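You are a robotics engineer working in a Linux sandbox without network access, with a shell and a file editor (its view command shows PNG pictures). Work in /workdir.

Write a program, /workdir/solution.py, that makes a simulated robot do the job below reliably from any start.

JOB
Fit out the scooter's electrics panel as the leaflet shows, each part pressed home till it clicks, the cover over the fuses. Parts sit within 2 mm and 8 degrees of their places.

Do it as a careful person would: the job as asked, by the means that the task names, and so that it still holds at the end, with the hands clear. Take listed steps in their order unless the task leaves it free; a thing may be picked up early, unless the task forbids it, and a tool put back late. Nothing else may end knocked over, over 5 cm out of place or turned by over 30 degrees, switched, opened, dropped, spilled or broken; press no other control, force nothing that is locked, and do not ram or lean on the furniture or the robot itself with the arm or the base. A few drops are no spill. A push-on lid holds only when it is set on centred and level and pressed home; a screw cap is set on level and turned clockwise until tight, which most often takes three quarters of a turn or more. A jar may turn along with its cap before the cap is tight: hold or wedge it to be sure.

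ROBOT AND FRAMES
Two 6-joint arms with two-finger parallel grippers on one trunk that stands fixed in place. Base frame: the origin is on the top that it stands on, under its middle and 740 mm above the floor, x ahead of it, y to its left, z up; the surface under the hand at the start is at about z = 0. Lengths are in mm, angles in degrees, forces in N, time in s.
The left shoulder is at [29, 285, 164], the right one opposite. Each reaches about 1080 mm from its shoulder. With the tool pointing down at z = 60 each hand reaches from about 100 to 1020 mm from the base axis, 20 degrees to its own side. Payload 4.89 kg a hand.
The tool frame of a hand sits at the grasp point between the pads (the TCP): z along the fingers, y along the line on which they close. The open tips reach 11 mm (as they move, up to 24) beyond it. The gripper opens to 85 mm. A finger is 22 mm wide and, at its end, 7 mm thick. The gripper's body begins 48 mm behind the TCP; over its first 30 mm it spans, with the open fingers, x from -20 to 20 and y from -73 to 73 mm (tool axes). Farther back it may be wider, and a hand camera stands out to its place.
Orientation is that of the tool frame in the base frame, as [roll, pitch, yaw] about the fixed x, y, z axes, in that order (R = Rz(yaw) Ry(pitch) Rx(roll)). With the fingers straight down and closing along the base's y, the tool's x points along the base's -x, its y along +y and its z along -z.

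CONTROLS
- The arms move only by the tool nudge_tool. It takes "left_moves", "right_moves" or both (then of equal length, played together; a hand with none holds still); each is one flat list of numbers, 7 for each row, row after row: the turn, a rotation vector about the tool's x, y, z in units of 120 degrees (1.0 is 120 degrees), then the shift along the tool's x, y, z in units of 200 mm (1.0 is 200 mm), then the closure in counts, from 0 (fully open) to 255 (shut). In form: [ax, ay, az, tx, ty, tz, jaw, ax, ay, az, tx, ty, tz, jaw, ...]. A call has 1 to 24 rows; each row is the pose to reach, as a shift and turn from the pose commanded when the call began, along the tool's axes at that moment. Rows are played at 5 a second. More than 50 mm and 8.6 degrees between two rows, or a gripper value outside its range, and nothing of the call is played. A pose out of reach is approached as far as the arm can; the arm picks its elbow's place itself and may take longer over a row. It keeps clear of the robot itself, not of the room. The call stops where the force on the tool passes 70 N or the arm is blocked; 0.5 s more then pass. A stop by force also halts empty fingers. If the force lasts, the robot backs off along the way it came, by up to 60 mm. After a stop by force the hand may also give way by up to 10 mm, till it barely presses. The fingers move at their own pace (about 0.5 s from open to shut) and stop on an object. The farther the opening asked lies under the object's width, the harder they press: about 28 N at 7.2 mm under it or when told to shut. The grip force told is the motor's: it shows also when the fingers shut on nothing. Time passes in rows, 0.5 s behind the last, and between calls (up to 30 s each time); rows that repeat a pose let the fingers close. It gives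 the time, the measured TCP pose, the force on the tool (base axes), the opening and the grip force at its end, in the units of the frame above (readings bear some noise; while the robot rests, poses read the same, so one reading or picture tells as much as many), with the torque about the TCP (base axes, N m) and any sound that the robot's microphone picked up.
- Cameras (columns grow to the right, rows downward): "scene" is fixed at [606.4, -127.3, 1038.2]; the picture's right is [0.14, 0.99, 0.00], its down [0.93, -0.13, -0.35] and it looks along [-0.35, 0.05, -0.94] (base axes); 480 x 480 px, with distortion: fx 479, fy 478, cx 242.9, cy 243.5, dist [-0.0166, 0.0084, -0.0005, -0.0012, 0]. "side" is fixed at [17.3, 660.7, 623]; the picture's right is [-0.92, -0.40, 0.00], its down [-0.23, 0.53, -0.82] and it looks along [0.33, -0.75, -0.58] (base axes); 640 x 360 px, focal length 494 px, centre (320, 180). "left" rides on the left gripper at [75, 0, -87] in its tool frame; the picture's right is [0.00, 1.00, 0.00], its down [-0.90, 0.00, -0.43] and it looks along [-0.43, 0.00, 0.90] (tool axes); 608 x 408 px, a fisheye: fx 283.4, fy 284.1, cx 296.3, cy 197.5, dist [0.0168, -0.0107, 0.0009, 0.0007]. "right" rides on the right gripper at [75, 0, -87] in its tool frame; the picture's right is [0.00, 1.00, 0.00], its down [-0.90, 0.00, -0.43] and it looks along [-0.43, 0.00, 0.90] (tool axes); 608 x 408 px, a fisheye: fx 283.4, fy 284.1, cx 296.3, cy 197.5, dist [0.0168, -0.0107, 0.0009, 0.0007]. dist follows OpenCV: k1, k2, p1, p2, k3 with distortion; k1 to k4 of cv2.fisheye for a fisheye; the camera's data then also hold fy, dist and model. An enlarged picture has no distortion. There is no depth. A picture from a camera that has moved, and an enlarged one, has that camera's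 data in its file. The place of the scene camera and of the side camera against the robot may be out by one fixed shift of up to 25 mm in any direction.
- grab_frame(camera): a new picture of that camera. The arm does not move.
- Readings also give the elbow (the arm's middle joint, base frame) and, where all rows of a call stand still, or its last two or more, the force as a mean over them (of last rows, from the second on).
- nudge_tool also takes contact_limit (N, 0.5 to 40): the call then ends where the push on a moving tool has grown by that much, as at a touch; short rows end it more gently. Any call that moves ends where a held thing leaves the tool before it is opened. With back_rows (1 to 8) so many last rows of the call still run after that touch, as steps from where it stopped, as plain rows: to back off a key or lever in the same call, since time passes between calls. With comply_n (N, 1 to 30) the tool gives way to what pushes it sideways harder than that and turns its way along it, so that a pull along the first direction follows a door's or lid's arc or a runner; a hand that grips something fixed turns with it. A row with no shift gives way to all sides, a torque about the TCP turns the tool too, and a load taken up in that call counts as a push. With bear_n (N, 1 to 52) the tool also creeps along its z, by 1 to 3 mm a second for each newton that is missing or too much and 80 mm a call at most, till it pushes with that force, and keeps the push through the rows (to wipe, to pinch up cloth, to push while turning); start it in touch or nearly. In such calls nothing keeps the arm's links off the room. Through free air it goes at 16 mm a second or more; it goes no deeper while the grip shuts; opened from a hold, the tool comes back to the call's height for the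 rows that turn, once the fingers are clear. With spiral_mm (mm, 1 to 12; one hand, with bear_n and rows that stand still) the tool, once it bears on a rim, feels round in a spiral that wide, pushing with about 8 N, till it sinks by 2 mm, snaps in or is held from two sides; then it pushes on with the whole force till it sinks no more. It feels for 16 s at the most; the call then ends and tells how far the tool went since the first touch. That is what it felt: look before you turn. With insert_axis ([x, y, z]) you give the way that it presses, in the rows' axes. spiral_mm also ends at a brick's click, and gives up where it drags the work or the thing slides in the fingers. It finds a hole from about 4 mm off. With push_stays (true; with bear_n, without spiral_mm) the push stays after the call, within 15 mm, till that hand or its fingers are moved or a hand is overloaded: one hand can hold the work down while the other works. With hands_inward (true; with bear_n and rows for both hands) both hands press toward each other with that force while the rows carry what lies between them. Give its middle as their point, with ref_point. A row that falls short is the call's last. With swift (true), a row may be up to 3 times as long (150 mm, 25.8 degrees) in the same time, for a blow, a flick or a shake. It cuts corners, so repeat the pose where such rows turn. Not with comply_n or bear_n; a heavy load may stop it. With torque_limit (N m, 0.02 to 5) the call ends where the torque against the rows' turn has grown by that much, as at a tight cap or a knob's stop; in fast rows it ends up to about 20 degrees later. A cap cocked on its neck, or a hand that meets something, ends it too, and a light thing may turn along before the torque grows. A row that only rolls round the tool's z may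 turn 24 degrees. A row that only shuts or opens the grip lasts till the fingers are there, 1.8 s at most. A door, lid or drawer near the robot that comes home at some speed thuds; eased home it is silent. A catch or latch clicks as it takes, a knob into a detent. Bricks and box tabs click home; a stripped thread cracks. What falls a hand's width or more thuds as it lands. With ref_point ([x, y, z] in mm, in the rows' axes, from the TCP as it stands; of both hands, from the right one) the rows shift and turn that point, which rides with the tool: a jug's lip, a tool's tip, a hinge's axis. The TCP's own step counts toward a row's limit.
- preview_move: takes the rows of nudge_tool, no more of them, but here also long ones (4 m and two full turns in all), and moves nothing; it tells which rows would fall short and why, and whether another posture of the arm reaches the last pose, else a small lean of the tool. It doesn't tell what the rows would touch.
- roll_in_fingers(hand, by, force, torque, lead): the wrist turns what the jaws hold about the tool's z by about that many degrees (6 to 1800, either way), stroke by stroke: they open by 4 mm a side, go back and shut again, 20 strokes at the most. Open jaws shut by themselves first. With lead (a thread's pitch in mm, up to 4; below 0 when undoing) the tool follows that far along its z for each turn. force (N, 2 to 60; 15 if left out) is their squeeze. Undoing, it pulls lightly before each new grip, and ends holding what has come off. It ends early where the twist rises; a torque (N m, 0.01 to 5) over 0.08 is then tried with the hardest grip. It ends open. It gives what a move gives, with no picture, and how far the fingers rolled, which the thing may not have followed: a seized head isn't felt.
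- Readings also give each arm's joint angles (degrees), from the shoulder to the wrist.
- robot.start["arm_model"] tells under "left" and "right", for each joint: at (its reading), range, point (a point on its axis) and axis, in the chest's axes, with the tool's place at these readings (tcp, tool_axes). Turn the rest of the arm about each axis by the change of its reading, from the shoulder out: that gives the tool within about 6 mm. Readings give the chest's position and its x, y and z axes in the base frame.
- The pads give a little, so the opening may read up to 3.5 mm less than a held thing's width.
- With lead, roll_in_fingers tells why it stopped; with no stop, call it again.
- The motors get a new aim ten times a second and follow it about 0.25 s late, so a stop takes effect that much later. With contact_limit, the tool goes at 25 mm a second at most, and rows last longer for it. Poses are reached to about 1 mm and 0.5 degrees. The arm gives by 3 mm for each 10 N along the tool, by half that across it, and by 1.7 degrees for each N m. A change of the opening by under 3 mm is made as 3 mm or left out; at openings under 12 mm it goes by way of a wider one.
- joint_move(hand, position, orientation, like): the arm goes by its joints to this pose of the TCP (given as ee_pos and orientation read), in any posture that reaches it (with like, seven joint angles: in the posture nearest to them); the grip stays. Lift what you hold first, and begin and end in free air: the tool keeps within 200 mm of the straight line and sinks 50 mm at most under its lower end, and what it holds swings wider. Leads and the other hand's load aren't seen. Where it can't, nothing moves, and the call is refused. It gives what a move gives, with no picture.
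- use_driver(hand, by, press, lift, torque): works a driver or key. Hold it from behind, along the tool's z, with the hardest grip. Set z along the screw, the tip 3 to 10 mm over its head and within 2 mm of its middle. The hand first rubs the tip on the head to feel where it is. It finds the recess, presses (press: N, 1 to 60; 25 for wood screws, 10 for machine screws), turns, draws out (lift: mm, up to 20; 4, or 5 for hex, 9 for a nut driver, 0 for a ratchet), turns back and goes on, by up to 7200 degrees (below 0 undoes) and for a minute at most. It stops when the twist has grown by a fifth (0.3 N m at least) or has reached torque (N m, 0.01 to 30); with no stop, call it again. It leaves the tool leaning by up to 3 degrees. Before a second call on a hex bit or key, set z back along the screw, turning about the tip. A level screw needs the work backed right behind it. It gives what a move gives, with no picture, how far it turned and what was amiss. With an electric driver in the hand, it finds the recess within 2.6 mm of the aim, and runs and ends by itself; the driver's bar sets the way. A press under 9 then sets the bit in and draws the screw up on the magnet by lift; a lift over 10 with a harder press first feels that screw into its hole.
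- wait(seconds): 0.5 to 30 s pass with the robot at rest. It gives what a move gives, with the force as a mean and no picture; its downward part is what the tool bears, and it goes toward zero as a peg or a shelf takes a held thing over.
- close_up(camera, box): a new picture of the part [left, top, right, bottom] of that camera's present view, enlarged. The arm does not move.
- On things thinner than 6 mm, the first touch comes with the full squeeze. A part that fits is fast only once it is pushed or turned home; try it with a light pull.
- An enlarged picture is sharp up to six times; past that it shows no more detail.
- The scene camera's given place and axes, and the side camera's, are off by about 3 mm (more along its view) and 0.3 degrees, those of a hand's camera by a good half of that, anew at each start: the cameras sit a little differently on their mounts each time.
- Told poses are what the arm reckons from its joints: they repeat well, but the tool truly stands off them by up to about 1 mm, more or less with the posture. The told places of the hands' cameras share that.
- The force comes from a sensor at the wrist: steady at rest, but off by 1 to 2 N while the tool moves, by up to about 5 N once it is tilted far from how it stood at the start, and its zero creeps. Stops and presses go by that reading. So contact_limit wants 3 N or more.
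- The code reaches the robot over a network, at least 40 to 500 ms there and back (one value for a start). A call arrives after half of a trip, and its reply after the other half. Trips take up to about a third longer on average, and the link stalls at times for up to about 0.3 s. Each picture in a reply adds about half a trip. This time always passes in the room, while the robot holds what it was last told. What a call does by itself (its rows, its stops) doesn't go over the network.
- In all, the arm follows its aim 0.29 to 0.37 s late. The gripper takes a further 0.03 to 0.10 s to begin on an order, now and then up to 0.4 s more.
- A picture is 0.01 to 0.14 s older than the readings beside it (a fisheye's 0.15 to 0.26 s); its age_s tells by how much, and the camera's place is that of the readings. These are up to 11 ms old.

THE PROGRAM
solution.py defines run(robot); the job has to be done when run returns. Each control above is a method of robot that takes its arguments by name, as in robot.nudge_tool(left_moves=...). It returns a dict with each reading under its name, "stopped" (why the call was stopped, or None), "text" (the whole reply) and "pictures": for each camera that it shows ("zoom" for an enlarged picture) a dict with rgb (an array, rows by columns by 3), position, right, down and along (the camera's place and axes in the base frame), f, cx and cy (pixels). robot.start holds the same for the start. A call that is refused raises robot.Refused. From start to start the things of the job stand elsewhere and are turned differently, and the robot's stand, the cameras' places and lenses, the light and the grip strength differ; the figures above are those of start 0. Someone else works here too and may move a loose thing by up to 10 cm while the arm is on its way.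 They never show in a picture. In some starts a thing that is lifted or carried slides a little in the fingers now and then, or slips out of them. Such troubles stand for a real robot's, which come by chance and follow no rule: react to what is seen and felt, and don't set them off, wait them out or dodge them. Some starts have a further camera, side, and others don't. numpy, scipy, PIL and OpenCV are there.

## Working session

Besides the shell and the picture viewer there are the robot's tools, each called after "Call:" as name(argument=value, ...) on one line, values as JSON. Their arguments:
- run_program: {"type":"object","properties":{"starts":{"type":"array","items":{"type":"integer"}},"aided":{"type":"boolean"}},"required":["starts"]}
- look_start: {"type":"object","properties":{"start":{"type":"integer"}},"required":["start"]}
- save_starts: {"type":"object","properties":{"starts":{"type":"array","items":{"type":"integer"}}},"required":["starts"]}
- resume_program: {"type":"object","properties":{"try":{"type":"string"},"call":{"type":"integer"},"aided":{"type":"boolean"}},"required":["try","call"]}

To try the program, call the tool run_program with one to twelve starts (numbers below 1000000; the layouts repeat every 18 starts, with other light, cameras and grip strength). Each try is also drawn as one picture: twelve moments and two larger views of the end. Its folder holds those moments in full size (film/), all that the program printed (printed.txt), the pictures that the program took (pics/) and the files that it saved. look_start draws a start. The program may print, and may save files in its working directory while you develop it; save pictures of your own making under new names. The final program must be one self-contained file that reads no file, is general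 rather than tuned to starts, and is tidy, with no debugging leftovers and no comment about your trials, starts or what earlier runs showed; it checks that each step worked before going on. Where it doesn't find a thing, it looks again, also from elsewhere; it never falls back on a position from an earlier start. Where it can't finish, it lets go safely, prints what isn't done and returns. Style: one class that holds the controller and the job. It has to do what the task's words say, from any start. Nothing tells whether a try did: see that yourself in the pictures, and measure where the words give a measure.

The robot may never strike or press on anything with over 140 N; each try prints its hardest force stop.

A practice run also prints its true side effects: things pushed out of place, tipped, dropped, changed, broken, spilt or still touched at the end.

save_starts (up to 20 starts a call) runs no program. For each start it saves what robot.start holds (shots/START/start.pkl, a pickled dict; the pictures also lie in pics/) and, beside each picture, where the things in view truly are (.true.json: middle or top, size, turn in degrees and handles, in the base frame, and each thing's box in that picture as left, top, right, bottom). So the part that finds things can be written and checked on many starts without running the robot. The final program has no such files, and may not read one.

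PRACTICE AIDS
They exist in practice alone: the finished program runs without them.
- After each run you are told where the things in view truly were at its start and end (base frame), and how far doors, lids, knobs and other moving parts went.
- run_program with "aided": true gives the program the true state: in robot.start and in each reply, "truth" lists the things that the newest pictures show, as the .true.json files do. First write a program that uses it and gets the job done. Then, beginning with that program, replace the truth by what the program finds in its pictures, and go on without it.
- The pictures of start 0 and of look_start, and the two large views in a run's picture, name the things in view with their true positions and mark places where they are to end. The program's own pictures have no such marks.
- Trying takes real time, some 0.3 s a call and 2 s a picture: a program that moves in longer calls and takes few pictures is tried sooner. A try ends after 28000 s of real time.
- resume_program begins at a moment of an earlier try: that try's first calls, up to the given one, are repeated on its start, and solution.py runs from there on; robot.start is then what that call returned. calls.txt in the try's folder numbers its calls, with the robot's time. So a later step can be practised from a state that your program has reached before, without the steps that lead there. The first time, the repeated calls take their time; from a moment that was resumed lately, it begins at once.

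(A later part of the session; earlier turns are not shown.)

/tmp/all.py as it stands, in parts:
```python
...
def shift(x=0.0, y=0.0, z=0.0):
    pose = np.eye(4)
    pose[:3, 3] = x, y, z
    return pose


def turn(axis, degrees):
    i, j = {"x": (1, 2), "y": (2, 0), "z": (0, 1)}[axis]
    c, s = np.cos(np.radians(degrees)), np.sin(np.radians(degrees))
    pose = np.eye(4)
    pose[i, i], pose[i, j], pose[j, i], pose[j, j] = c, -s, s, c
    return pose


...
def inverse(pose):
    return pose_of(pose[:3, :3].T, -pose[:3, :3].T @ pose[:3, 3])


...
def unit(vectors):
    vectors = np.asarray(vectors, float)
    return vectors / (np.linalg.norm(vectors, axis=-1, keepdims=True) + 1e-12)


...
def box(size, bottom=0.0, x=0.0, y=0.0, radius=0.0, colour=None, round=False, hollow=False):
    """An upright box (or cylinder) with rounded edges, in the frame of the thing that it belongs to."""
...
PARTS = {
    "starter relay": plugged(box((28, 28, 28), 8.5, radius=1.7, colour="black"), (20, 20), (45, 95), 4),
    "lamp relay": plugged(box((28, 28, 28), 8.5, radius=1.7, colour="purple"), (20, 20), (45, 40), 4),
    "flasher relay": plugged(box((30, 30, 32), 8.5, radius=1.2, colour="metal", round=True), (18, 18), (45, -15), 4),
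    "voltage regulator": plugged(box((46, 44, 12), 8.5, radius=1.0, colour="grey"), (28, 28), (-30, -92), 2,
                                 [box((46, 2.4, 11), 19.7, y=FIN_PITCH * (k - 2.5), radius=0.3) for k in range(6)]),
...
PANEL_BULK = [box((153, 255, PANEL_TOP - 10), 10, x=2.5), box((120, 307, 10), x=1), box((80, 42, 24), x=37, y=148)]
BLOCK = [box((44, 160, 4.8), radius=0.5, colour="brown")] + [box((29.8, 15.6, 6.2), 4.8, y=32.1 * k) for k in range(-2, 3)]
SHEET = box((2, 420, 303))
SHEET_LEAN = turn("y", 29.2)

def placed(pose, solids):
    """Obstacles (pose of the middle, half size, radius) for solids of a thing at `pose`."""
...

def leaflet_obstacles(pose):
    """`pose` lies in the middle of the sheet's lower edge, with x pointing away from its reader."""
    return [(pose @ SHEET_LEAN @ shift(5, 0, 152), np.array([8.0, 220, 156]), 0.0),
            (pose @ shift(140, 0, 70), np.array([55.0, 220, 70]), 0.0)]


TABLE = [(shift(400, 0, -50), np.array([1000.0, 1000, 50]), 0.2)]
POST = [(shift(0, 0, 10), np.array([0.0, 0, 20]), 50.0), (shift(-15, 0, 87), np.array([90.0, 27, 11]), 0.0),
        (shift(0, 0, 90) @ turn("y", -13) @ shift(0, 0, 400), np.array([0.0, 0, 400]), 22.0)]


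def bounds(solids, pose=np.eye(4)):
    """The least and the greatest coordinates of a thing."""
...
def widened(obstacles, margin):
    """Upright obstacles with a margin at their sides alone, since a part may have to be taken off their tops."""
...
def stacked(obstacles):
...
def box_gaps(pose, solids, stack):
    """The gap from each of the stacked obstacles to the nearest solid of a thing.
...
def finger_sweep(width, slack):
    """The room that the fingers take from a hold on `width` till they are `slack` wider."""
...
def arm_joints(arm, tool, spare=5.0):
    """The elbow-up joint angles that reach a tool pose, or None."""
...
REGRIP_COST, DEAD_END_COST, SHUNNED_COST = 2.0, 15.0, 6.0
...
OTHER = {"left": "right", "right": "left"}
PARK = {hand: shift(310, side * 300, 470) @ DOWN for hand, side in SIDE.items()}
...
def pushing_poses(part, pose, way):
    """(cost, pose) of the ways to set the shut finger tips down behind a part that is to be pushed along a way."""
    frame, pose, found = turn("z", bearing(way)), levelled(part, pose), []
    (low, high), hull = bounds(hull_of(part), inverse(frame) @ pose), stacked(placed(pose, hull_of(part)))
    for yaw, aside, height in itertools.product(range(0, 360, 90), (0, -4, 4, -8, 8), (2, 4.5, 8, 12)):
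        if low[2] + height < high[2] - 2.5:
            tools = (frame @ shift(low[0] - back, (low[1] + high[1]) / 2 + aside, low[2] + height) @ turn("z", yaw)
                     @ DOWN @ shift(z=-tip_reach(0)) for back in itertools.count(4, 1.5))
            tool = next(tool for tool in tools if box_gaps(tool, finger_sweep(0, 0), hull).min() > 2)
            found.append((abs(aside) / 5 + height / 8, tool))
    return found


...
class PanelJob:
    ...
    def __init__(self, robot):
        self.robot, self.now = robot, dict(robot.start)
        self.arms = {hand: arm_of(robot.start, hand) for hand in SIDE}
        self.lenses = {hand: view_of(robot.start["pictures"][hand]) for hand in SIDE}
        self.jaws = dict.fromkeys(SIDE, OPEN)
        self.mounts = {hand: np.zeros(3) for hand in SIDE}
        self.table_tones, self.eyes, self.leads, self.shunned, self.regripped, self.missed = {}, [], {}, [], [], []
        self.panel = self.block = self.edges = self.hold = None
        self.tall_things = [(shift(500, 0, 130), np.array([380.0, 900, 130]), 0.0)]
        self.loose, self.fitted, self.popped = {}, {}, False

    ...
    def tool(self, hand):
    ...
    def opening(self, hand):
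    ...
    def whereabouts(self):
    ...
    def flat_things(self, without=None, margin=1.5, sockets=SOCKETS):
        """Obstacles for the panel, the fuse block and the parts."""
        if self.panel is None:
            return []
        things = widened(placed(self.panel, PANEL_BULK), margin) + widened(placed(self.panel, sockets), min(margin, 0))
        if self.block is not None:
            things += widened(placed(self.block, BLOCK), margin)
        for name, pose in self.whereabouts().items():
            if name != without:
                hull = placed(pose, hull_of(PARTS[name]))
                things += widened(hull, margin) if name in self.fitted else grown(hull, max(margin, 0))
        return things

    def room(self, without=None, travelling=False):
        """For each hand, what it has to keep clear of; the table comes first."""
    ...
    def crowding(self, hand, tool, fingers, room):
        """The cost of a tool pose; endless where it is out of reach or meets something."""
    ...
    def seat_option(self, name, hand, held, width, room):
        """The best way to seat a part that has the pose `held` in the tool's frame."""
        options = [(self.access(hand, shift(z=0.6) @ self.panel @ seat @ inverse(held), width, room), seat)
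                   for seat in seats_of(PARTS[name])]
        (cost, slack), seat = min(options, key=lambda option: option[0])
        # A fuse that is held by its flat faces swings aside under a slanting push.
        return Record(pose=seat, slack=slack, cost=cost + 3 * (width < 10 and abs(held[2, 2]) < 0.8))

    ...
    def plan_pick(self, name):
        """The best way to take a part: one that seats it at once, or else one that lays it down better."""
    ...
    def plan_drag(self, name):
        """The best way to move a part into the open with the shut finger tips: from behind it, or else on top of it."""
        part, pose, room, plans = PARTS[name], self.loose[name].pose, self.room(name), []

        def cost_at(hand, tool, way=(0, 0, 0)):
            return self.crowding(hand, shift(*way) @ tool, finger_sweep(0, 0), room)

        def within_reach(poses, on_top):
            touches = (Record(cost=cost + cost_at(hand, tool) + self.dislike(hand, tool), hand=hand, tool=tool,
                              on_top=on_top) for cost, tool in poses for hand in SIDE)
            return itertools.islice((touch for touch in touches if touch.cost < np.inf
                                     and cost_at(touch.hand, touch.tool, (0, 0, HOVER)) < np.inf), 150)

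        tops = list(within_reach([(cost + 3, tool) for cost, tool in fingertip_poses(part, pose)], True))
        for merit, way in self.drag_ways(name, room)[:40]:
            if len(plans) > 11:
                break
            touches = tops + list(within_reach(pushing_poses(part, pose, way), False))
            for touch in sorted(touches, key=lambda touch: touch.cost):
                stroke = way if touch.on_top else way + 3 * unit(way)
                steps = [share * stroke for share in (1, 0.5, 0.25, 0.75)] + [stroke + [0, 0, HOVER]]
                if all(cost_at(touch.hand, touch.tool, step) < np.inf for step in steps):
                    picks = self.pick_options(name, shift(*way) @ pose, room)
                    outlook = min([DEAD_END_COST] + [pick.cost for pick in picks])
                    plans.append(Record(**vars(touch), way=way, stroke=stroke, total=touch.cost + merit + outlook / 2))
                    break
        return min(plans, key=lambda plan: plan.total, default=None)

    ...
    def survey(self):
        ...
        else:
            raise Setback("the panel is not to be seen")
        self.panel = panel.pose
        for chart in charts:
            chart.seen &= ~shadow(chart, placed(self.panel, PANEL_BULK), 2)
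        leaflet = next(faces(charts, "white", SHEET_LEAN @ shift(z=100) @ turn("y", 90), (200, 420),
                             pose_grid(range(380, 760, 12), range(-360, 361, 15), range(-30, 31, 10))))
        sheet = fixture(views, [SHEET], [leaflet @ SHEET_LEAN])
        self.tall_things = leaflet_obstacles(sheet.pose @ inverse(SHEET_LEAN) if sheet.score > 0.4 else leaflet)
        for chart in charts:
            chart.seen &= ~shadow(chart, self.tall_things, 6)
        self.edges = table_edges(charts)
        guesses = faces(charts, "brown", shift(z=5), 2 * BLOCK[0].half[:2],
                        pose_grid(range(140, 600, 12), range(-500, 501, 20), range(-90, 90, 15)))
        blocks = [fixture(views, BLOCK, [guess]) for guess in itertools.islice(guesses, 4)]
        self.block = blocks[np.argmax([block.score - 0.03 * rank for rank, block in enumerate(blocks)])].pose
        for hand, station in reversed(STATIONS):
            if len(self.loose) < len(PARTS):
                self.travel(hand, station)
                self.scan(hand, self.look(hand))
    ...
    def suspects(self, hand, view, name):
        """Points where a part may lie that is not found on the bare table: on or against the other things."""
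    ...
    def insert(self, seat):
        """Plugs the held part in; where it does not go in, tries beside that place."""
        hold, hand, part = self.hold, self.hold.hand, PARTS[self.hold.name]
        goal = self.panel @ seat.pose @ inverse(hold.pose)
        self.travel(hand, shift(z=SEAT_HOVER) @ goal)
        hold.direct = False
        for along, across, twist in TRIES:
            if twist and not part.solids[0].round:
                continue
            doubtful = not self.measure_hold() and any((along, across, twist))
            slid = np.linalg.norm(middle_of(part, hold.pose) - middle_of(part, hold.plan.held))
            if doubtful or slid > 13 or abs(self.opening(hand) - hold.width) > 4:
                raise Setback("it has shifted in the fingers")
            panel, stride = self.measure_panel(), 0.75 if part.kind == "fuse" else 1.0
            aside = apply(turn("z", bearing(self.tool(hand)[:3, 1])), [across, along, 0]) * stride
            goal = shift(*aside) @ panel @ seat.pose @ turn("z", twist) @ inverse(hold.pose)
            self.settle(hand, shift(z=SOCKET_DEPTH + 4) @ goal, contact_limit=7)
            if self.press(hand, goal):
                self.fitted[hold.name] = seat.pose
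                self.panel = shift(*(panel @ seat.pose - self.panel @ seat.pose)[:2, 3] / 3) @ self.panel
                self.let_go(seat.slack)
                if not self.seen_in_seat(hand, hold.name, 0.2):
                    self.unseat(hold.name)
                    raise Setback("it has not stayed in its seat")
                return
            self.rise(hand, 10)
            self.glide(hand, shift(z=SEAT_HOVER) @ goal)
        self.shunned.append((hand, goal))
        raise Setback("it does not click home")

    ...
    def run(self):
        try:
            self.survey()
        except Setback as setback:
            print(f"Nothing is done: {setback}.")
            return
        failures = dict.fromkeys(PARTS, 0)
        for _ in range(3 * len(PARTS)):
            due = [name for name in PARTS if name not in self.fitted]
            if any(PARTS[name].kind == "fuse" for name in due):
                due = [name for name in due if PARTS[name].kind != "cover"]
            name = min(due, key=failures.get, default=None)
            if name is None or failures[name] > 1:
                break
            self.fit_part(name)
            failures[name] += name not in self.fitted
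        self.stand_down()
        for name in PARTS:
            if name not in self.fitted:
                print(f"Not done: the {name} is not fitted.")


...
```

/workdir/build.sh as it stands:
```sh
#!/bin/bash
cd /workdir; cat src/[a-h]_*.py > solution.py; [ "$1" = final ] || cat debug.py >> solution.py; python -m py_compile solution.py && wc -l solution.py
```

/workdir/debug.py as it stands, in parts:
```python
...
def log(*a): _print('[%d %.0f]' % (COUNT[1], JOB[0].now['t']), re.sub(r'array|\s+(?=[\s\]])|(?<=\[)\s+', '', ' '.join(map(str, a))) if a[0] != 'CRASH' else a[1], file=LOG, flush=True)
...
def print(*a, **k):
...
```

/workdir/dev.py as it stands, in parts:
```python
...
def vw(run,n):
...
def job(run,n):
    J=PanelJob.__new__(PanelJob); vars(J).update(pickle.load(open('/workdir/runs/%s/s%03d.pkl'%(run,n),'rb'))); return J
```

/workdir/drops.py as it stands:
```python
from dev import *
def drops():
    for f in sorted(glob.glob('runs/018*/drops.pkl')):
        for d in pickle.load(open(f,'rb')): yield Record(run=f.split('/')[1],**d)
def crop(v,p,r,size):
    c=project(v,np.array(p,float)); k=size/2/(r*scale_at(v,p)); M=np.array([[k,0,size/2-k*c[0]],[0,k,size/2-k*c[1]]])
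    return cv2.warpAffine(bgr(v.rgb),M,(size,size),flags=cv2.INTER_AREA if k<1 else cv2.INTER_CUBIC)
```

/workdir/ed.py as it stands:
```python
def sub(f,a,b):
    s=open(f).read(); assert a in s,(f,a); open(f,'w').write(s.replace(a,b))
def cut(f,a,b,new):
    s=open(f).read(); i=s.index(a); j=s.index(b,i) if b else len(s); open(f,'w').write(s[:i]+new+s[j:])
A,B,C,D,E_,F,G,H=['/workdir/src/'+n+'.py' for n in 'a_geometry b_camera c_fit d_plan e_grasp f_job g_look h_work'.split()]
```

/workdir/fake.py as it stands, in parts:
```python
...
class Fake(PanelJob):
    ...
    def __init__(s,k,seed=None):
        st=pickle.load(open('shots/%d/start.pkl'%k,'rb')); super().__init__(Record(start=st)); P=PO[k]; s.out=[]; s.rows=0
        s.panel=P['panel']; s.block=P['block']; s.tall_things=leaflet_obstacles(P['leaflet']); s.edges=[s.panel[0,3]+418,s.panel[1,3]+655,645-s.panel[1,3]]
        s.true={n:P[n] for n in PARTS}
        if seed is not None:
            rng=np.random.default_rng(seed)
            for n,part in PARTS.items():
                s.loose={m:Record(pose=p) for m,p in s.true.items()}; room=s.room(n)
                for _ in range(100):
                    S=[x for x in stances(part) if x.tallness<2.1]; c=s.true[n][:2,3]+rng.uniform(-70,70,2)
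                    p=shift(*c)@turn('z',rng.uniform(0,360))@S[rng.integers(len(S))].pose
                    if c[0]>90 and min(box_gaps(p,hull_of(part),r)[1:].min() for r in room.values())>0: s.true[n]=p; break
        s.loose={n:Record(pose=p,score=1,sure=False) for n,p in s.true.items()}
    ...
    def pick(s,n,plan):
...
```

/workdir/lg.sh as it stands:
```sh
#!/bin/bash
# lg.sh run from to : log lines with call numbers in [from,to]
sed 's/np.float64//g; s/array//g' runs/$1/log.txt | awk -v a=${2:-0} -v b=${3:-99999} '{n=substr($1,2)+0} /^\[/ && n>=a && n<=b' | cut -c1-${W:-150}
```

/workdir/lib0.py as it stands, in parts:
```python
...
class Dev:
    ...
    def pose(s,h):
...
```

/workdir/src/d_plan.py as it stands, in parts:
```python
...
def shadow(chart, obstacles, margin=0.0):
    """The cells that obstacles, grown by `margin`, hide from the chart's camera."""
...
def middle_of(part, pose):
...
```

```bash
cd /workdir && python - <<'E'
import glob,re
for f in sorted(glob.glob('runs/0[12]*/log.txt')):
    L=open(f).read().split('\n'); cur=None
    for l in L:
        if 'PLAN' in l:
            if cur: print(cur)
            cur=[f[5:17],l[l.index('PLAN')+5:][:95]] if "5.2," in l and 'direct' in l and "'w', 5.2" in l else None
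        elif cur and 'PRESSED' in l: cur.append(l.split()[-1][0])
        elif cur and ' hold ' in l and len(cur)<4: cur.append(re.search(r'tilt \d+',l)[0])
        elif cur and '!!' in l: cur.append(l[-25:])
E
```

```text
['016_start111', "blue fuse ('left', 'direct', 'tilt', 45, 'camera', 'low', 'w', 5.2, 'slack', 13, 4.2) 3.7s", 'tilt 45', 'tilt 45', 'T']
['018_start128', "green fuse ('left', 'direct', 'tilt', 30, 'camera', 'top', 'w', 5.2, 'slack', 13, 3.5) 0.5s", 'tilt 30', 'tilt 60', ': it has left the fingers', 'use: it is not to be seen']
['019_start200', "blue fuse ('left', 'direct', 'tilt', 60, 'camera', 'top', 'w', 5.2, 'slack', 13, 2.2) 1.0s", 'tilt 60', 'tilt 30', 'T']
['019_start201', "green fuse ('right', 'direct', 'tilt', 60, 'camera', 'top', 'w', 5.2, 'slack', 13, 2.2) 2.1s", 'tilt 60', 'tilt 30', 'T']
['019_start205', "green fuse ('left', 'direct', 'tilt', 30, 'camera', 'low', 'w', 5.2, 'slack', 13, 5.8) 1.4s", 'tilt 30', 'tilt 60', 'T']
['019_start205', "orange fuse ('right', 'direct', 'tilt', 60, 'camera', 'top', 'w', 5.2, 'slack', 13, 2.2) 1.7s", 'tilt 60', ' fuse: dropped on purpose']
['019_start208', "red fuse ('left', 'direct', 'tilt', 30, 'camera', 'top', 'w', 5.2, 'slack', 13, 6.9) 1.2s", 'tilt 30', 'tilt 60', 'T']
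['022_start300', "blue fuse ('left', 'direct', 'tilt', 60, 'camera', 'top', 'w', 5.2, 'slack', 13, 2.2) 1.5s", 'tilt 60', 'tilt 30', 'F', 'F', 'T']
['022_start300', "orange fuse ('right', 'direct', 'tilt', 30, 'camera', 'top', 'w', 5.2, 'slack', 13, 5.6) 7.9s", 'tilt 30', ': it has left the fingers']
['022_start300', "orange fuse ('right', 'direct', 'tilt', 30, 'camera', 'top', 'w', 5.2, 'slack', 13, 6.7) 6.7s", 'tilt 30', 'tilt 60', 'T']
['022_start305', "green fuse ('left', 'direct', 'tilt', 60, 'camera', 'top', 'w', 5.2, 'slack', 13, 2.2) 1.6s", 'tilt 60', 'tilt 30', 'T']
['022_start308', "blue fuse ('left', 'direct', 'tilt', 0, 'camera', 'low', 'w', 5.2, 'slack', 13, 0.0) 1.9s", 'tilt 0', 'tilt 0', 'T']
['022_start310', "blue fuse ('left', 'direct', 'tilt', 0, 'camera', 'low', 'w', 5.2, 'slack', 13, 0.0) 1.3s", 'tilt 0', ': it has left the fingers']
['022_start310', "blue fuse ('left', 'direct', 'tilt', 0, 'camera', 'top', 'w', 5.2, 'slack', 13, 0.0) 1.2s", 'tilt 0', 'tilt 0', 'T']
['022_start315', "green fuse ('left', 'direct', 'tilt', 30, 'camera', 'top', 'w', 5.2, 'slack', 13, 6.3) 6.2s", 'tilt 30', 'tilt 60', 'F', 'F', 'F', 'F', 'F', 'F', 'F', 'F', 'F', 'F', 'F', 'F', 'F', 'e: it does not click home']
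['022_start315', "green fuse ('right', 'direct', 'tilt', 60, 'camera', 'top', 'w', 5.2, 'slack', 13, 2.2) 1.7s", 'e: it is not where it was']
['022_start317', "yellow fuse ('right', 'direct', 'tilt', 60, 'camera', 'top', 'w', 5.2, 'slack', 13, 2.2) 1.8s", 'tilt 60', 'tilt 30', 'F', 'as shifted in the fingers']
```

```bash
cd /workdir && W=120 ./lg.sh 022_start315 420 577 | grep -v "hold\|PRESSED" | sed 's/^\[[0-9]* [0-9]*\] *//' | awk '/panel off/{printf "\n%s",$0; next} /press to/{printf "\n  %s\n    ",$0; next} {gsub(/ op.*/,""); printf "%s | ",$0}' | cut -c1-330 | head -40;  python mont.py /tmp/m.png 3 0.7 runs/022_start315/d4{20,21,31}*
```

```text
panel off [1.67 0.47 0.17] -0.11
  press to [249.8 79.19 57.96] F [3.1 0. -1.1]
    [248.4 79.8 64.8] F [0.8 1.7 3.1] | [246.9 80.4 61.5] F [-3.3 0.7 8.9] | [245.9 80.1 58.3] F [-3.5 0.4 6.4] | [246. 80.2 58.4] F [-1.6 -0.5 2.2] | 
panel off [2.02 0.45 0.21] -0.04
  press to [249.1 80. 57.92] F [3.4 0.6 -2.7]
    [247.8 80.2 64.4] F [1.9 1.6 2.4] | [246.9 80.6 61.5] F [-1.7 0.4 8.1] | [246. 80.8 58.4] F [-2.4 0.1 8.5] | [245.7 80.3 57.9] F [1.3 0.8 16.4] | [245.4 80. 57.3] F [2.1 2.2 25.] | [244.3 80.1 55.2] F [1.2 -1.4 27.7] | [244.6 80. 55.6] F [0.4 -1.3 2.6] | 
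panel off [1.92 0.56 0.25] -0.06
  press to [251.12 79.75 55.19] F [3.8 0.6 -1.9]
    [249.7 79.2 62.5] F [-0.3 0.3 3.8] | [247.7 78.9 57.9] F [-0.6 -0.5 3.2] | [246.1 79. 55.1] F [-5.2 0.3 5.] | [246.2 79.1 55.1] F [-0.8 -0.3 1.8] | 
panel off [2.17 0.49 0.19] -0.09
  press to [250.45 80.19 51.79] F [2.7 0.8 -1.6]
    [250.2 80.5 56.7] F [3.1 1.1 -0.3] | [249.8 80.5 54.6] F [2. 0.6 5.3] | [249.5 80.5 54.4] F [4.1 0.4 14.7] | [249.4 80.5 54.2] F [2. 2.4 23.7] | [249.3 80.4 54.1] F [5.6 0.9 33.9] | [249.2 80.5 54.] F [1.9 -1.7 42.9] | [249.7 80.4 54.6] F [0.2 -1. 6.7] | 
panel off [1.8 0.33 0.18] -0.12
  press to [250.08 78.56 51.67] F [2.6 1. -2.1]
    [250.1 78.3 56.7] F [3.6 0.7 -2.1] | [249.7 78.5 54.4] F [3.5 0.3 5.4] | [249.5 78.5 54.3] F [1.8 2.8 16.2] | [249.4 78.5 54.1] F [2.1 3.2 24.9] | [249.2 78.6 53.9] F [4.2 -2.9 34.5] | [249.7 78.6 54.5] F [-0.1 -0.8 3.4] | 
panel off [1.79 0.34 0.07] -0.11
  press to [247.96 79.25 51.68] F [3.7 -0.1 -1.2]
    [247.9 79.2 56.7] F [3.1 0.7 -1.7] | [246.9 79.1 54.5] F [-0.6 -1.1 3.4] | [246.8 79.2 54.3] F [3.3 1.5 13.6] | [246.6 79.4 54.1] F [3. -1.7 23.5] | [246.5 79.3 54.] F [4.7 0.9 32.2] | [246.2 79.4 53.9] F [4.9 -0.2 41.9] | [247. 79.2 54.6] F [0.5 -1.5 5.2] | 
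panel off [1.93 0.36 0.19] -0.09
  press to [252.39 79.41 50.45] F [3.5 0.4 -1.5]
    [251.6 79.5 57.1] F [1. 0.6 3.] | [249.9 79.3 54.4] F [-1.7 -0.2 9.2] | [249.7 79.3 54.3] F [1.8 2.8 17.6] | [249.6 79.4 54.1] F [0.6 -0.9 27.4] | [249.2 79.2 53.9] F [5.8 0.7 36.3] | [249.7 79.3 54.6] F [2. -1. 6.6] | 
panel off [1.7 0.76 0.12] -0.09
  press to [249.05 79.86 49.8] F [3.8 -0.1 -2.4]
    [249.1 80.4 54.8] F [2.8 0.5 -1.5] | [249.1 80.8 54.3] F [4.1 0.8 10.1] | [249. 80.8 54.1] F [5.2 1.4 19.4] | [248.8 80.8 53.9] F [5.3 0.6 29.1] | [249.4 80.6 54.5] F [1. 1.6 5.6] | 
panel off [1.94 0.33 0.1] -0.1
  press to [251.65 77.41 46.2] F [2.8 0.2 -1.6]
    [250.1 77.3 54.6] F [-1.9 1.3 7.5] | [249.9 77.3 54.3] F [1.6 2.7 20.9] | [250.1 77.4 54.6] F [2.9 -2. 5.9] | 
panel off [1.97 0.54 0.27] -0.05
  press to [249.35 77.5 48.66] F [2.8 0. -2.1]
    [248.8 78.1 54.5] F [3.9 1.6 3.9] | [248.6 78.1 54.3] F [4.1 1.8 15.7] | [248.5 78.2 54.2] F [3.7 -1.7 24.9] | [248.9 78.2 54.5] F [0.5 -1.4 5.8] | 
panel off [1.66 0.39 0.05] -0.13
  press to [250.99 78.37 50.16] F [2.9 0.5 -1.4]
    [250.7 78.3 55.3] F [3.5 0.9 -1.2] | [250.1 78.5 54.3] F [0.3 3.6 10.1] | [249.9 78.6 54.1] F [3. -1.4 20.1] | [249.8 78.6 54.] F [5.3 1.8 29.6] | [249.7 78.7 53.9] F [3.5 -1.4 35.5] | [250.2 78.6 54.4] F [0.4 -0.5 8.6] | 
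panel off [1.7 0.34 0.1] -0.11
  press to [246.78 77.08 50.97] F [3.4 0.8 -2.1]
    [246.4 77.6 56.3] F [3.2 -0.2 -1.1] | [245.7 78. 52.5] F [-0.3 1.8 2.6] | [244.7 77.9 51.5] F [0.5 2.5 8.5] | [243.4 77.9 48.9] F [-3.1 2.6 9.] | [242.1 78.4 46.6] F [-3.6 -0.5 11.] | [242.1 78.3 46.7] F [-0.7 2.2 2.5] | 
panel off [1.95 0.51 0.23] -0.06
  press to [253.52 77.23 48.3] F [3.5 0.7 -1.3]
    [253.3 76.8 54.5] F [0.9 1.4 2.5] | [253. 76.7 54.1] F [3.6 0.5 16.9] | [252.9 76.6 53.7] F [4.3 1. 23.5] | [253.2 76.6 54.2] F [4. 0.6 5.3] | !! green fuse: it does not click home | 
```

View /tmp/m.png

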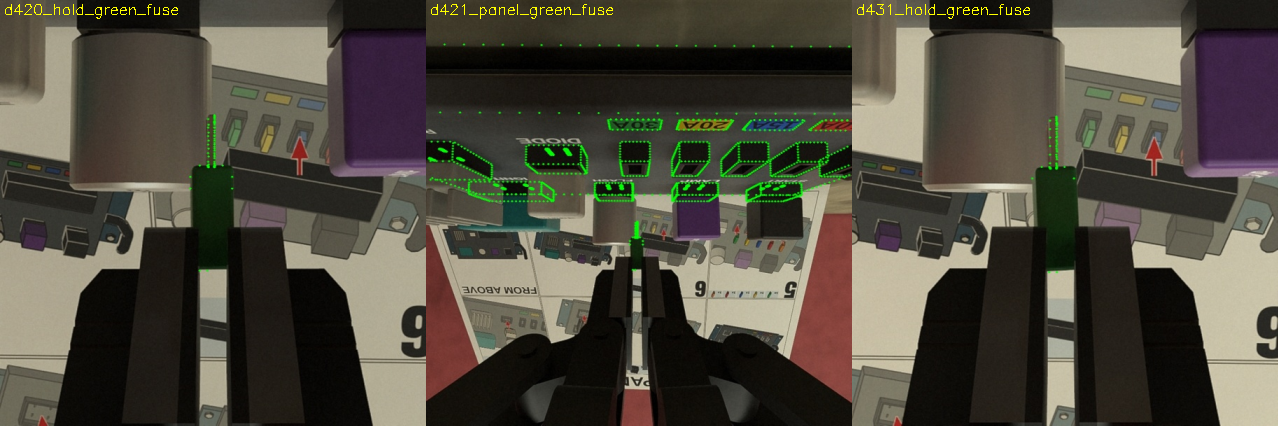

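```bash
cd /workdir && export OMP_NUM_THREADS=1 && python - <<'E'
from ed import *
cut(A,"def leaflet_obstacles(pose):","TABLE = [",'''def leaflet_obstacles(pose):
    """The sheet above its foot, and its stand.

    `pose` lies in the middle of the sheet's lower edge, with x pointing away from its reader.
    """
    return [(pose @ SHEET_LEAN @ shift(5, 0, 172), np.array([8.0, 220, 136]), 0.0),
            (pose @ shift(140, 0, 70), np.array([55.0, 220, 70]), 0.0)]


''')
sub(A,"SHEET = box((2, 420, 303))\n","SHEET, SHEET_FOOT = box((2, 420, 303)), box((3, 426, 45))\n")
sub(F,"self.panel = self.block = self.edges = self.hold = None","self.panel = self.leaflet = self.block = self.edges = self.hold = None")
cut(F,'        """Obstacles for the panel, the fuse block and the parts."""',"        for name, pose in self.whereabouts()",'''        """Obstacles for the panel, the fuse block, the leaflet's foot and the parts."""
        if self.block is None:
            return []
        things = (widened(placed(self.panel, PANEL_BULK) + placed(self.block, BLOCK), margin)
                  + widened(placed(self.panel, sockets), min(margin, 0))
                  + widened(placed(self.leaflet @ SHEET_LEAN, [SHEET_FOOT]), margin))
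''')
sub(G,'''        self.tall_things = leaflet_obstacles(sheet.pose @ inverse(SHEET_LEAN) if sheet.score > 0.4 else leaflet)
        for chart in charts:
            chart.seen &= ~shadow(chart, self.tall_things, 6)
''','''        self.leaflet = sheet.pose @ inverse(SHEET_LEAN) if sheet.score > 0.4 else leaflet
        self.tall_things = leaflet_obstacles(self.leaflet)
        for chart in charts:
            chart.seen &= ~shadow(chart, self.tall_things + placed(self.leaflet @ SHEET_LEAN, [SHEET]), 8)
''')
sub(F,"cost=cost + 3 * (width < 10 and abs(held[2, 2]) < 0.8))","cost=cost + 8 * (width < 10 and abs(held[2, 2]) < 0.8))")
sub(F,"        # A fuse that is held by its flat faces swings aside under a slanting push.\n","        # A fuse that is held by its flat faces slides and swings between the pads under a slanting push.\n")
sub(H,'''            slid = np.linalg.norm(middle_of(part, hold.pose) - middle_of(part, hold.plan.held))
            if doubtful or slid > 13 or abs(self.opening(hand) - hold.width) > 4:
''','''            slid = np.linalg.norm(middle_of(part, hold.pose) - middle_of(part, hold.plan.held))
            seated = shift(z=2.5) @ self.panel @ seat.pose @ inverse(hold.pose)
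            barred = slid > 3 and self.crowding(hand, seated, finger_sweep(hold.width, 0), self.room()) == np.inf
            if doubtful or barred or slid > 13 or abs(self.opening(hand) - hold.width) > 4:
''')
# top drags follow by half
sub(F,'''            for touch in sorted(touches, key=lambda touch: touch.cost):
                stroke = way if touch.on_top else way + 3 * unit(way)
''','''            length = np.linalg.norm(way)
            for touch in sorted(touches, key=lambda touch: touch.cost):
                # A part follows the tips on its top only by about half, and not far.
                stroke = way + (min(0.8 * length, 15) if touch.on_top else 3) * unit(way)
''')
sub(F,'''                    outlook = min([DEAD_END_COST] + [pick.cost for pick in picks])
                    plans.append(Record(**vars(touch), way=way, stroke=stroke, total=touch.cost + merit + outlook / 2))
''','''                    total = (touch.cost + merit + touch.on_top * max(length - 24, 0) / 15
                             + min([DEAD_END_COST] + [pick.cost for pick in picks]) / 2)
                    plans.append(Record(**vars(touch), way=way, stroke=stroke, total=total))
''')
sub(E_,"found.append((abs(aside) / 5 + height / 8, tool))","found.append((abs(aside) / 3.5 + height / 8, tool))")
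sub(H,'''            name = min(due, key=failures.get, default=None)
            if name is None or failures[name] > 1:
''','''            # The leaflet's order is left only for a part that has failed twice; it gets one more turn at the end.
            name = min(due, key=lambda name: max(failures[name], 1), default=None)
            if name is None or failures[name] > 2:
''')
sub('dev.py',"'rb'))); return J","""'rb')))
    J.popped=False
    if not hasattr(J,'leaflet'): J.leaflet=J.tall_things[0][0]@inverse(SHEET_LEAN@shift(5,0,152)); J.tall_things=leaflet_obstacles(J.leaflet)
    return J""")
sub('fake.py',"s.tall_things=leaflet_obstacles(P['leaflet']);","s.leaflet=P['leaflet']; s.tall_things=leaflet_obstacles(P['leaflet']);")
E
cat > t46.py <<'E'
from drops import *
run='022_start317'; c=np.array([506,277,9.]); J=job(run,919)
for f in sorted(glob.glob('runs/%s/v*.pkl'%run),key=lambda f:int(f.split('/v')[1][:-4])):
    n=int(f.split('/v')[1][:-4])
    if not 919<n<971: continue
    v=vw(run,n)
    if v.fisheye is None: continue
    J.now[v.hand+'_joint angles']=np.insert(arm_joints(J.arms[v.hand],v.tool,0),2,0); o=OTHER[v.hand]; J.now[o+'_joint angles']=np.insert(arm_joints(J.arms[o],PARK[o],0),2,0)
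    print(n,v.pose[:3,3].round(),{nm[:3]:[p.round().tolist() for p in list(J.suspects(v.hand,v,nm))[:3] if p[0]>480] for nm in PARTS if any(p[0]>480 for p in J.suspects(v.hand,v,nm))})
part=PARTS['orange fuse']
for tilt in (0,20,29,45,60):
  for spinv in (0,90,180):
    P=shift(500,277,12)@turn('y',tilt)@turn('x',spinv)@turn('z',90)@shift(0,0,-9.75); P=shift(z=-bounds(part.solids,P)[0][2])@P
    foot=stacked(placed(J.leaflet@SHEET_LEAN,[SHEET])); P=shift(-15)@P
    while box_gaps(P,part.solids,foot).min()>0: P=shift(0.3)@P
    J.loose['orange fuse']=Record(pose=P,sure=True,score=1); J.shunned=[]; J.regripped=[]
    p=J.plan_pick('orange fuse'); q=None if p else J.plan_drag('orange fuse')
    print(tilt,spinv,middle_of(part,P).round(),p and (p.hand,p.direct,p.grasp.width,round(p.total,1),'tilt %.0f'%np.degrees(np.arccos(-p.tool[2,2]))),q and (q.on_top,q.way.round()),flush=True)
E
python t46.py; cat /tmp/t41_*.txt
```

```text
923 [433. 288. 303.] {'ora': [[503.0, 276.0, 2.0]]}
925 [372. 148. 317.] {}
930 [328.   6. 320.] {}
932 [ 241. -128.  314.] {}
935 [362. 339. 423.] {}
937 [363. 130. 424.] {'ora': [[503.0, 277.0, 2.0]]}
940 [ 361. -341.  420.] {}
942 [ 360. -131.  421.] {}
944 [180. -20. 319.] {}
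946 [ 172. -297.  320.] {}
949 [164. 292. 322.] {}
952 [ 160. -479.  320.] {}
956 [161. 482. 322.] {}
959 [460.  -0. 321.] {}
961 [ 460. -280.  319.] {}
964 [460. 281. 324.] {'ora': [[503.0, 277.0, 2.0]]}
967 [ 511. -427.  316.] {}
970 [462. 471. 322.] {'ora': [[504.0, 276.0, 2.0]]}
0 0 [510. 277.  13.] ('right', True, np.float64(19.1), np.float64(4.6), 'tilt 30') None
0 90 [508. 274.  10.] None (True, array([-44., -12.,   0.]))
0 180 [508. 277.   6.] None (True, array([-44., -12.,   0.]))
20 0 [513. 277.  12.] ('right', True, np.float64(19.1), np.float64(5.5), 'tilt 10') None
20 90 [511. 274.  10.] None (True, array([-72., -19.,   0.]))
20 180 [510. 277.   7.] ('left', False, np.float64(19.1), np.float64(9.3), 'tilt 25') None
29 0 [514. 277.  12.] None (True, array([-58., -16.,   0.]))
29 90 [512. 274.  10.] None (True, array([-87., -23.,   0.]))
29 180 [511. 277.   7.] None (True, array([-58., -16.,   0.]))
45 0 [510. 277.   9.] ('left', False, np.float64(19.1), np.float64(9.1), 'tilt 30') None
45 90 [509. 274.   9.] None (True, array([-44., -12.,   0.]))
45 180 [509. 277.   6.] ('left', False, np.float64(19.1), np.float64(11.0), 'tilt 0') None
60 0 [507. 277.   7.] ('left', False, np.float64(19.1), np.float64(8.5), 'tilt 15') None
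60 90 [506. 274.   7.] None (True, array([-44., -12.,   0.]))
60 180 [505. 277.   6.] ('left', False, np.float64(19.1), np.float64(6.3), 'tilt 15') None
200/p1027 fuse cover dist 3 err [-0.1  0.7  0.2] tilt 180/180 score 0.72 share 1.00 low 0 24s
201/p078 starter relay dist 11 err [0.7 0.4 0.7] tilt 90/90 score 0.55 share 1.00 low 25 9s
205/p226 voltage regulator dist 31 err [0.2 0.3 0.9] tilt 18/18 score 0.60 share 1.00 low 25 45s
208/p166 voltage regulator dist 12 err [-0.  -1.1  1.2] tilt 15/15 score 0.57 share 1.00 low 27 50s
210/p714 fuse cover dist 44 err [-5.4  1.1 17.9] tilt 82/90 score 0.48 share 1.00 low 25 22s
210/p726 fuse cover dist 60 err [20.6 20.5 17.8] tilt 100/90 score 0.39 share 0.80 low -1 23s
214/p178 ignition unit dist 9 err [ 0.2 -0.8 -0.6] tilt 43/42 score 0.66 share 0.90 low 23 8s
300/p120 flasher relay dist 61 err [46.3 64.1 28.2] tilt 35/90 score 0.09 share 0.92 low 43 10s
300/p226 ignition unit dist 8 err [1.  0.1 0.4] tilt 12/13 score 0.78 share 1.00 low 55 8s
308/p128 flasher relay dist 27 err [-2.6 -5.  11.1] tilt 27/90 score 0.23 share 0.97 low 3 10s
310/p086 lamp relay dist 4 err [-0.8 -0.4  1. ] tilt 180/180 score 0.69 share 1.00 low 25 5s
314/p157 flasher relay dist 8 err [ 0.2 -0.1  1.7] tilt 90/93 score 0.59 share 1.00 low 26 11s
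314/p188 flasher relay dist 44 err [ 27.2 -56.8  -6.5] tilt 35/93 score 0.22 share 0.80 low 11 10s
314/p302 voltage regulator dist 52 err [  6.   38.4 -20.6] tilt 139/27 score 0.14 share 0.79 low -4 48s
200/p142 voltage regulator dist 40 err [ 0.3 -0.1  0.1] tilt 0/0 score 0.47 share 1.00 low 25 52s
201/p490 diode pack dist 5 err [1.  0.  0.8] tilt 103/103 score 0.56 share 1.00 low 25 12s
205/p261 voltage regulator dist 40 err [0.8 0.  1. ] tilt 19/18 score 0.58 share 0.99 low 25 54s
210/p177 ignition unit dist 12 err [-0.  -0.2  0.3] tilt 74/72 score 0.78 share 1.00 low 25 8s
210/p720 fuse cover dist 29 err [-1.3 -0.7  0.3] tilt 90/90 score 0.52 share 0.99 low 25 18s
210/p734 fuse cover dist 11 err [-1.7 -0.3  0.3] tilt 90/90 score 0.62 share 0.99 low 25 19s
300/p114 flasher relay dist 7 err [ 1.6 -0.7  0.8] tilt 90/90 score 0.56 share 0.96 low 19 10s
300/p126 flasher relay dist 45 err [36.8 -4.6 40.2] tilt 122/90 score 0.29 share 1.00 low 56 12s
301/p111 lamp relay dist 5 err [-0.3 -0.3  0.6] tilt 66/66 score 0.80 share 1.00 low 25 6s
308/p238 ignition unit dist 10 err [-0.6 -0.5  0.8] tilt 90/90 score 0.77 share 0.97 low 25 9s
310/p1041 lamp relay dist 3 err [-0.2 -0.6  0.8] tilt 90/90 score 0.73 share 1.00 low 25 6s
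314/p169 flasher relay dist 59 err [30.  25.4 21.6] tilt 50/93 score 0.24 share 1.00 low 39 10s
314/p214 flasher relay dist 15 err [-0.1 -0.2  1.8] tilt 90/93 score 0.61 share 1.00 low 27 11s
314/p328 voltage regulator dist 14 err [-0.2  0.3  0.8] tilt 27/27 score 0.45 share 1.00 low 25 52s
314/p841 flasher relay dist 41 err [26.1  3.2 10.1] tilt 76/94 score 0.32 share 1.00 low 28 12s
317/p261 ignition unit dist 8 err [-0.  -0.3  1. ] tilt 46/45 score 0.81 share 0.97 low 25 9s
```

```bash
cd /workdir && export OMP_NUM_THREADS=1 && (python fake.py 3 7 > /tmp/f0.txt 2>&1 &); python fake.py 14 5:2 > /tmp/f1.txt 2>&1; sleep 45; cat /tmp/f0.txt /tmp/f1.txt; tail -n 3 /tmp/t41_0.txt /tmp/t41_1.txt; ./build.sh
```

```text
3 91s sim692 |sta l*15v l45^>45v|lam l*15^ l45v>45^|fla l*45^ l45^>45v|vol r0^>0^|ign r0^>0^|dio l*30v l30^>60v|gre l*0^ r60^>30v|yel r60^>30v|blu DRAG^ r*30v r60^>30v|red l*0^ r60^>30v|ora l*15v r60^>30v|cov l0^>0^
7 46s sim503 |sta l30v>60^|lam l30v>60^|fla l*1v l45^>45v|vol r0^>0^|ign r0^>0^|dio l*15v l60^>30v|gre r60^>30v|yel r60^>30v|blu r60^>30v|red r*0^ r60^>30v|ora r*0^ r60^>30v|cov l0^>0^
14 45s sim513 |sta r30v>60^|lam l*0^ l45^>45v|fla l60^>30v|vol r0^>0^|ign r30v>30v|dio l*30^ l60^>30v|gre r60^>30v|yel l60^>30v|blu r*0^ r60^>30v|red r*0^ r60^>30v|ora r45v>45^|cov l0^>0^
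5:2 62s sim606 |sta l*30v l45^>45v|lam l15v>15v|fla l0^>0^|vol r*0^ r45^>45v|ign r45^>45v|dio l30^>60v|gre l*0^ l60^>30v|yel l60^>30v|blu r*15v r60^>30v|red l*15^ r60^>30v|ora r60^>30v|cov l*30^ l60^>30v
==> /tmp/t41_0.txt <==
314/p302 voltage regulator dist 52 err [  6.   38.4 -20.6] tilt 139/27 score 0.14 share 0.79 low -4 48s
314/p334 voltage regulator dist 34 err [-0.3  0.2  0.8] tilt 27/27 score 0.59 share 1.00 low 25 50s
314/p854 flasher relay dist 7 err [0.1 0.1 1.6] tilt 90/94 score 0.65 share 1.00 low 27 11s

==> /tmp/t41_1.txt <==
314/p328 voltage regulator dist 14 err [-0.2  0.3  0.8] tilt 27/27 score 0.45 share 1.00 low 25 52s
314/p841 flasher relay dist 41 err [26.1  3.2 10.1] tilt 76/94 score 0.32 share 1.00 low 28 12s
317/p261 ignition unit dist 8 err [-0.  -0.3  1. ] tilt 46/45 score 0.81 share 0.97 low 25 9s
2098 solution.py
```

```bash
cd /workdir && ls && wc -l src/*.py debug.py solution.py && cat build.sh && ls runs | tail -20
```

```text
__pycache__
at.pkl
ba.py
build.sh
cams2.pkl
debug.py
dev.py
drops.py
e1.py
e2.py
e3.py
e30.py
e31.py
e32.py
e33.py
e34.py
e4.py
ed.py
exp1.py
exp2.py
exp3.py
exp4.py
fake.py
holds.py
ins.py
lg.sh
lib0.py
m0.py
m1.py
mont.py
o1.txt
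o2.txt
pg.py
pics
poses_0.pkl
poses_9.pkl
pp.sh
runs
shots
sl.py
sol_good.py
solution.py
src
src_old1
src_old2
src_v2
src_v3
st.py
start0
t1.py
t10.py
t11.py
t12.py
t13.py
t14.py
t15.py
t16.py
t17.py
t18.py
t19.py
t2.py
t20.py
t21.py
t22.py
t23.py
t24.py
t25.py
t26.py
t27.py
t28.py
t29.py
t3.py
t30.py
t31.py
t32.py
t33.py
t34.py
t35.py
t36.py
t37.py
t38.py
t39.py
t4.py
t40.py
t41.py
t42.py
t43.py
t44.py
t45.py
t46.py
t5.py
t6.py
t7.py
t8.py
t9.py
v
   333 src/a_geometry.py
    41 src/b_camera.py
   207 src/c_fit.py
   331 src/d_plan.py
   158 src/e_grasp.py
   350 src/f_job.py
   301 src/g_look.py
   252 src/h_work.py
   125 debug.py
  2098 solution.py
  4196 total
#!/bin/bash
cd /workdir; cat src/[a-h]_*.py > solution.py; [ "$1" = final ] || cat debug.py >> solution.py; python -m py_compile solution.py && wc -l solution.py
018_start132
018_start136
018_start138
018_start142
019_start200
019_start201
019_start205
019_start208
019_start210
019_start214
020_start200
021_start200
022_start300
022_start301
022_start305
022_start308
022_start310
022_start314
022_start315
022_start317
```

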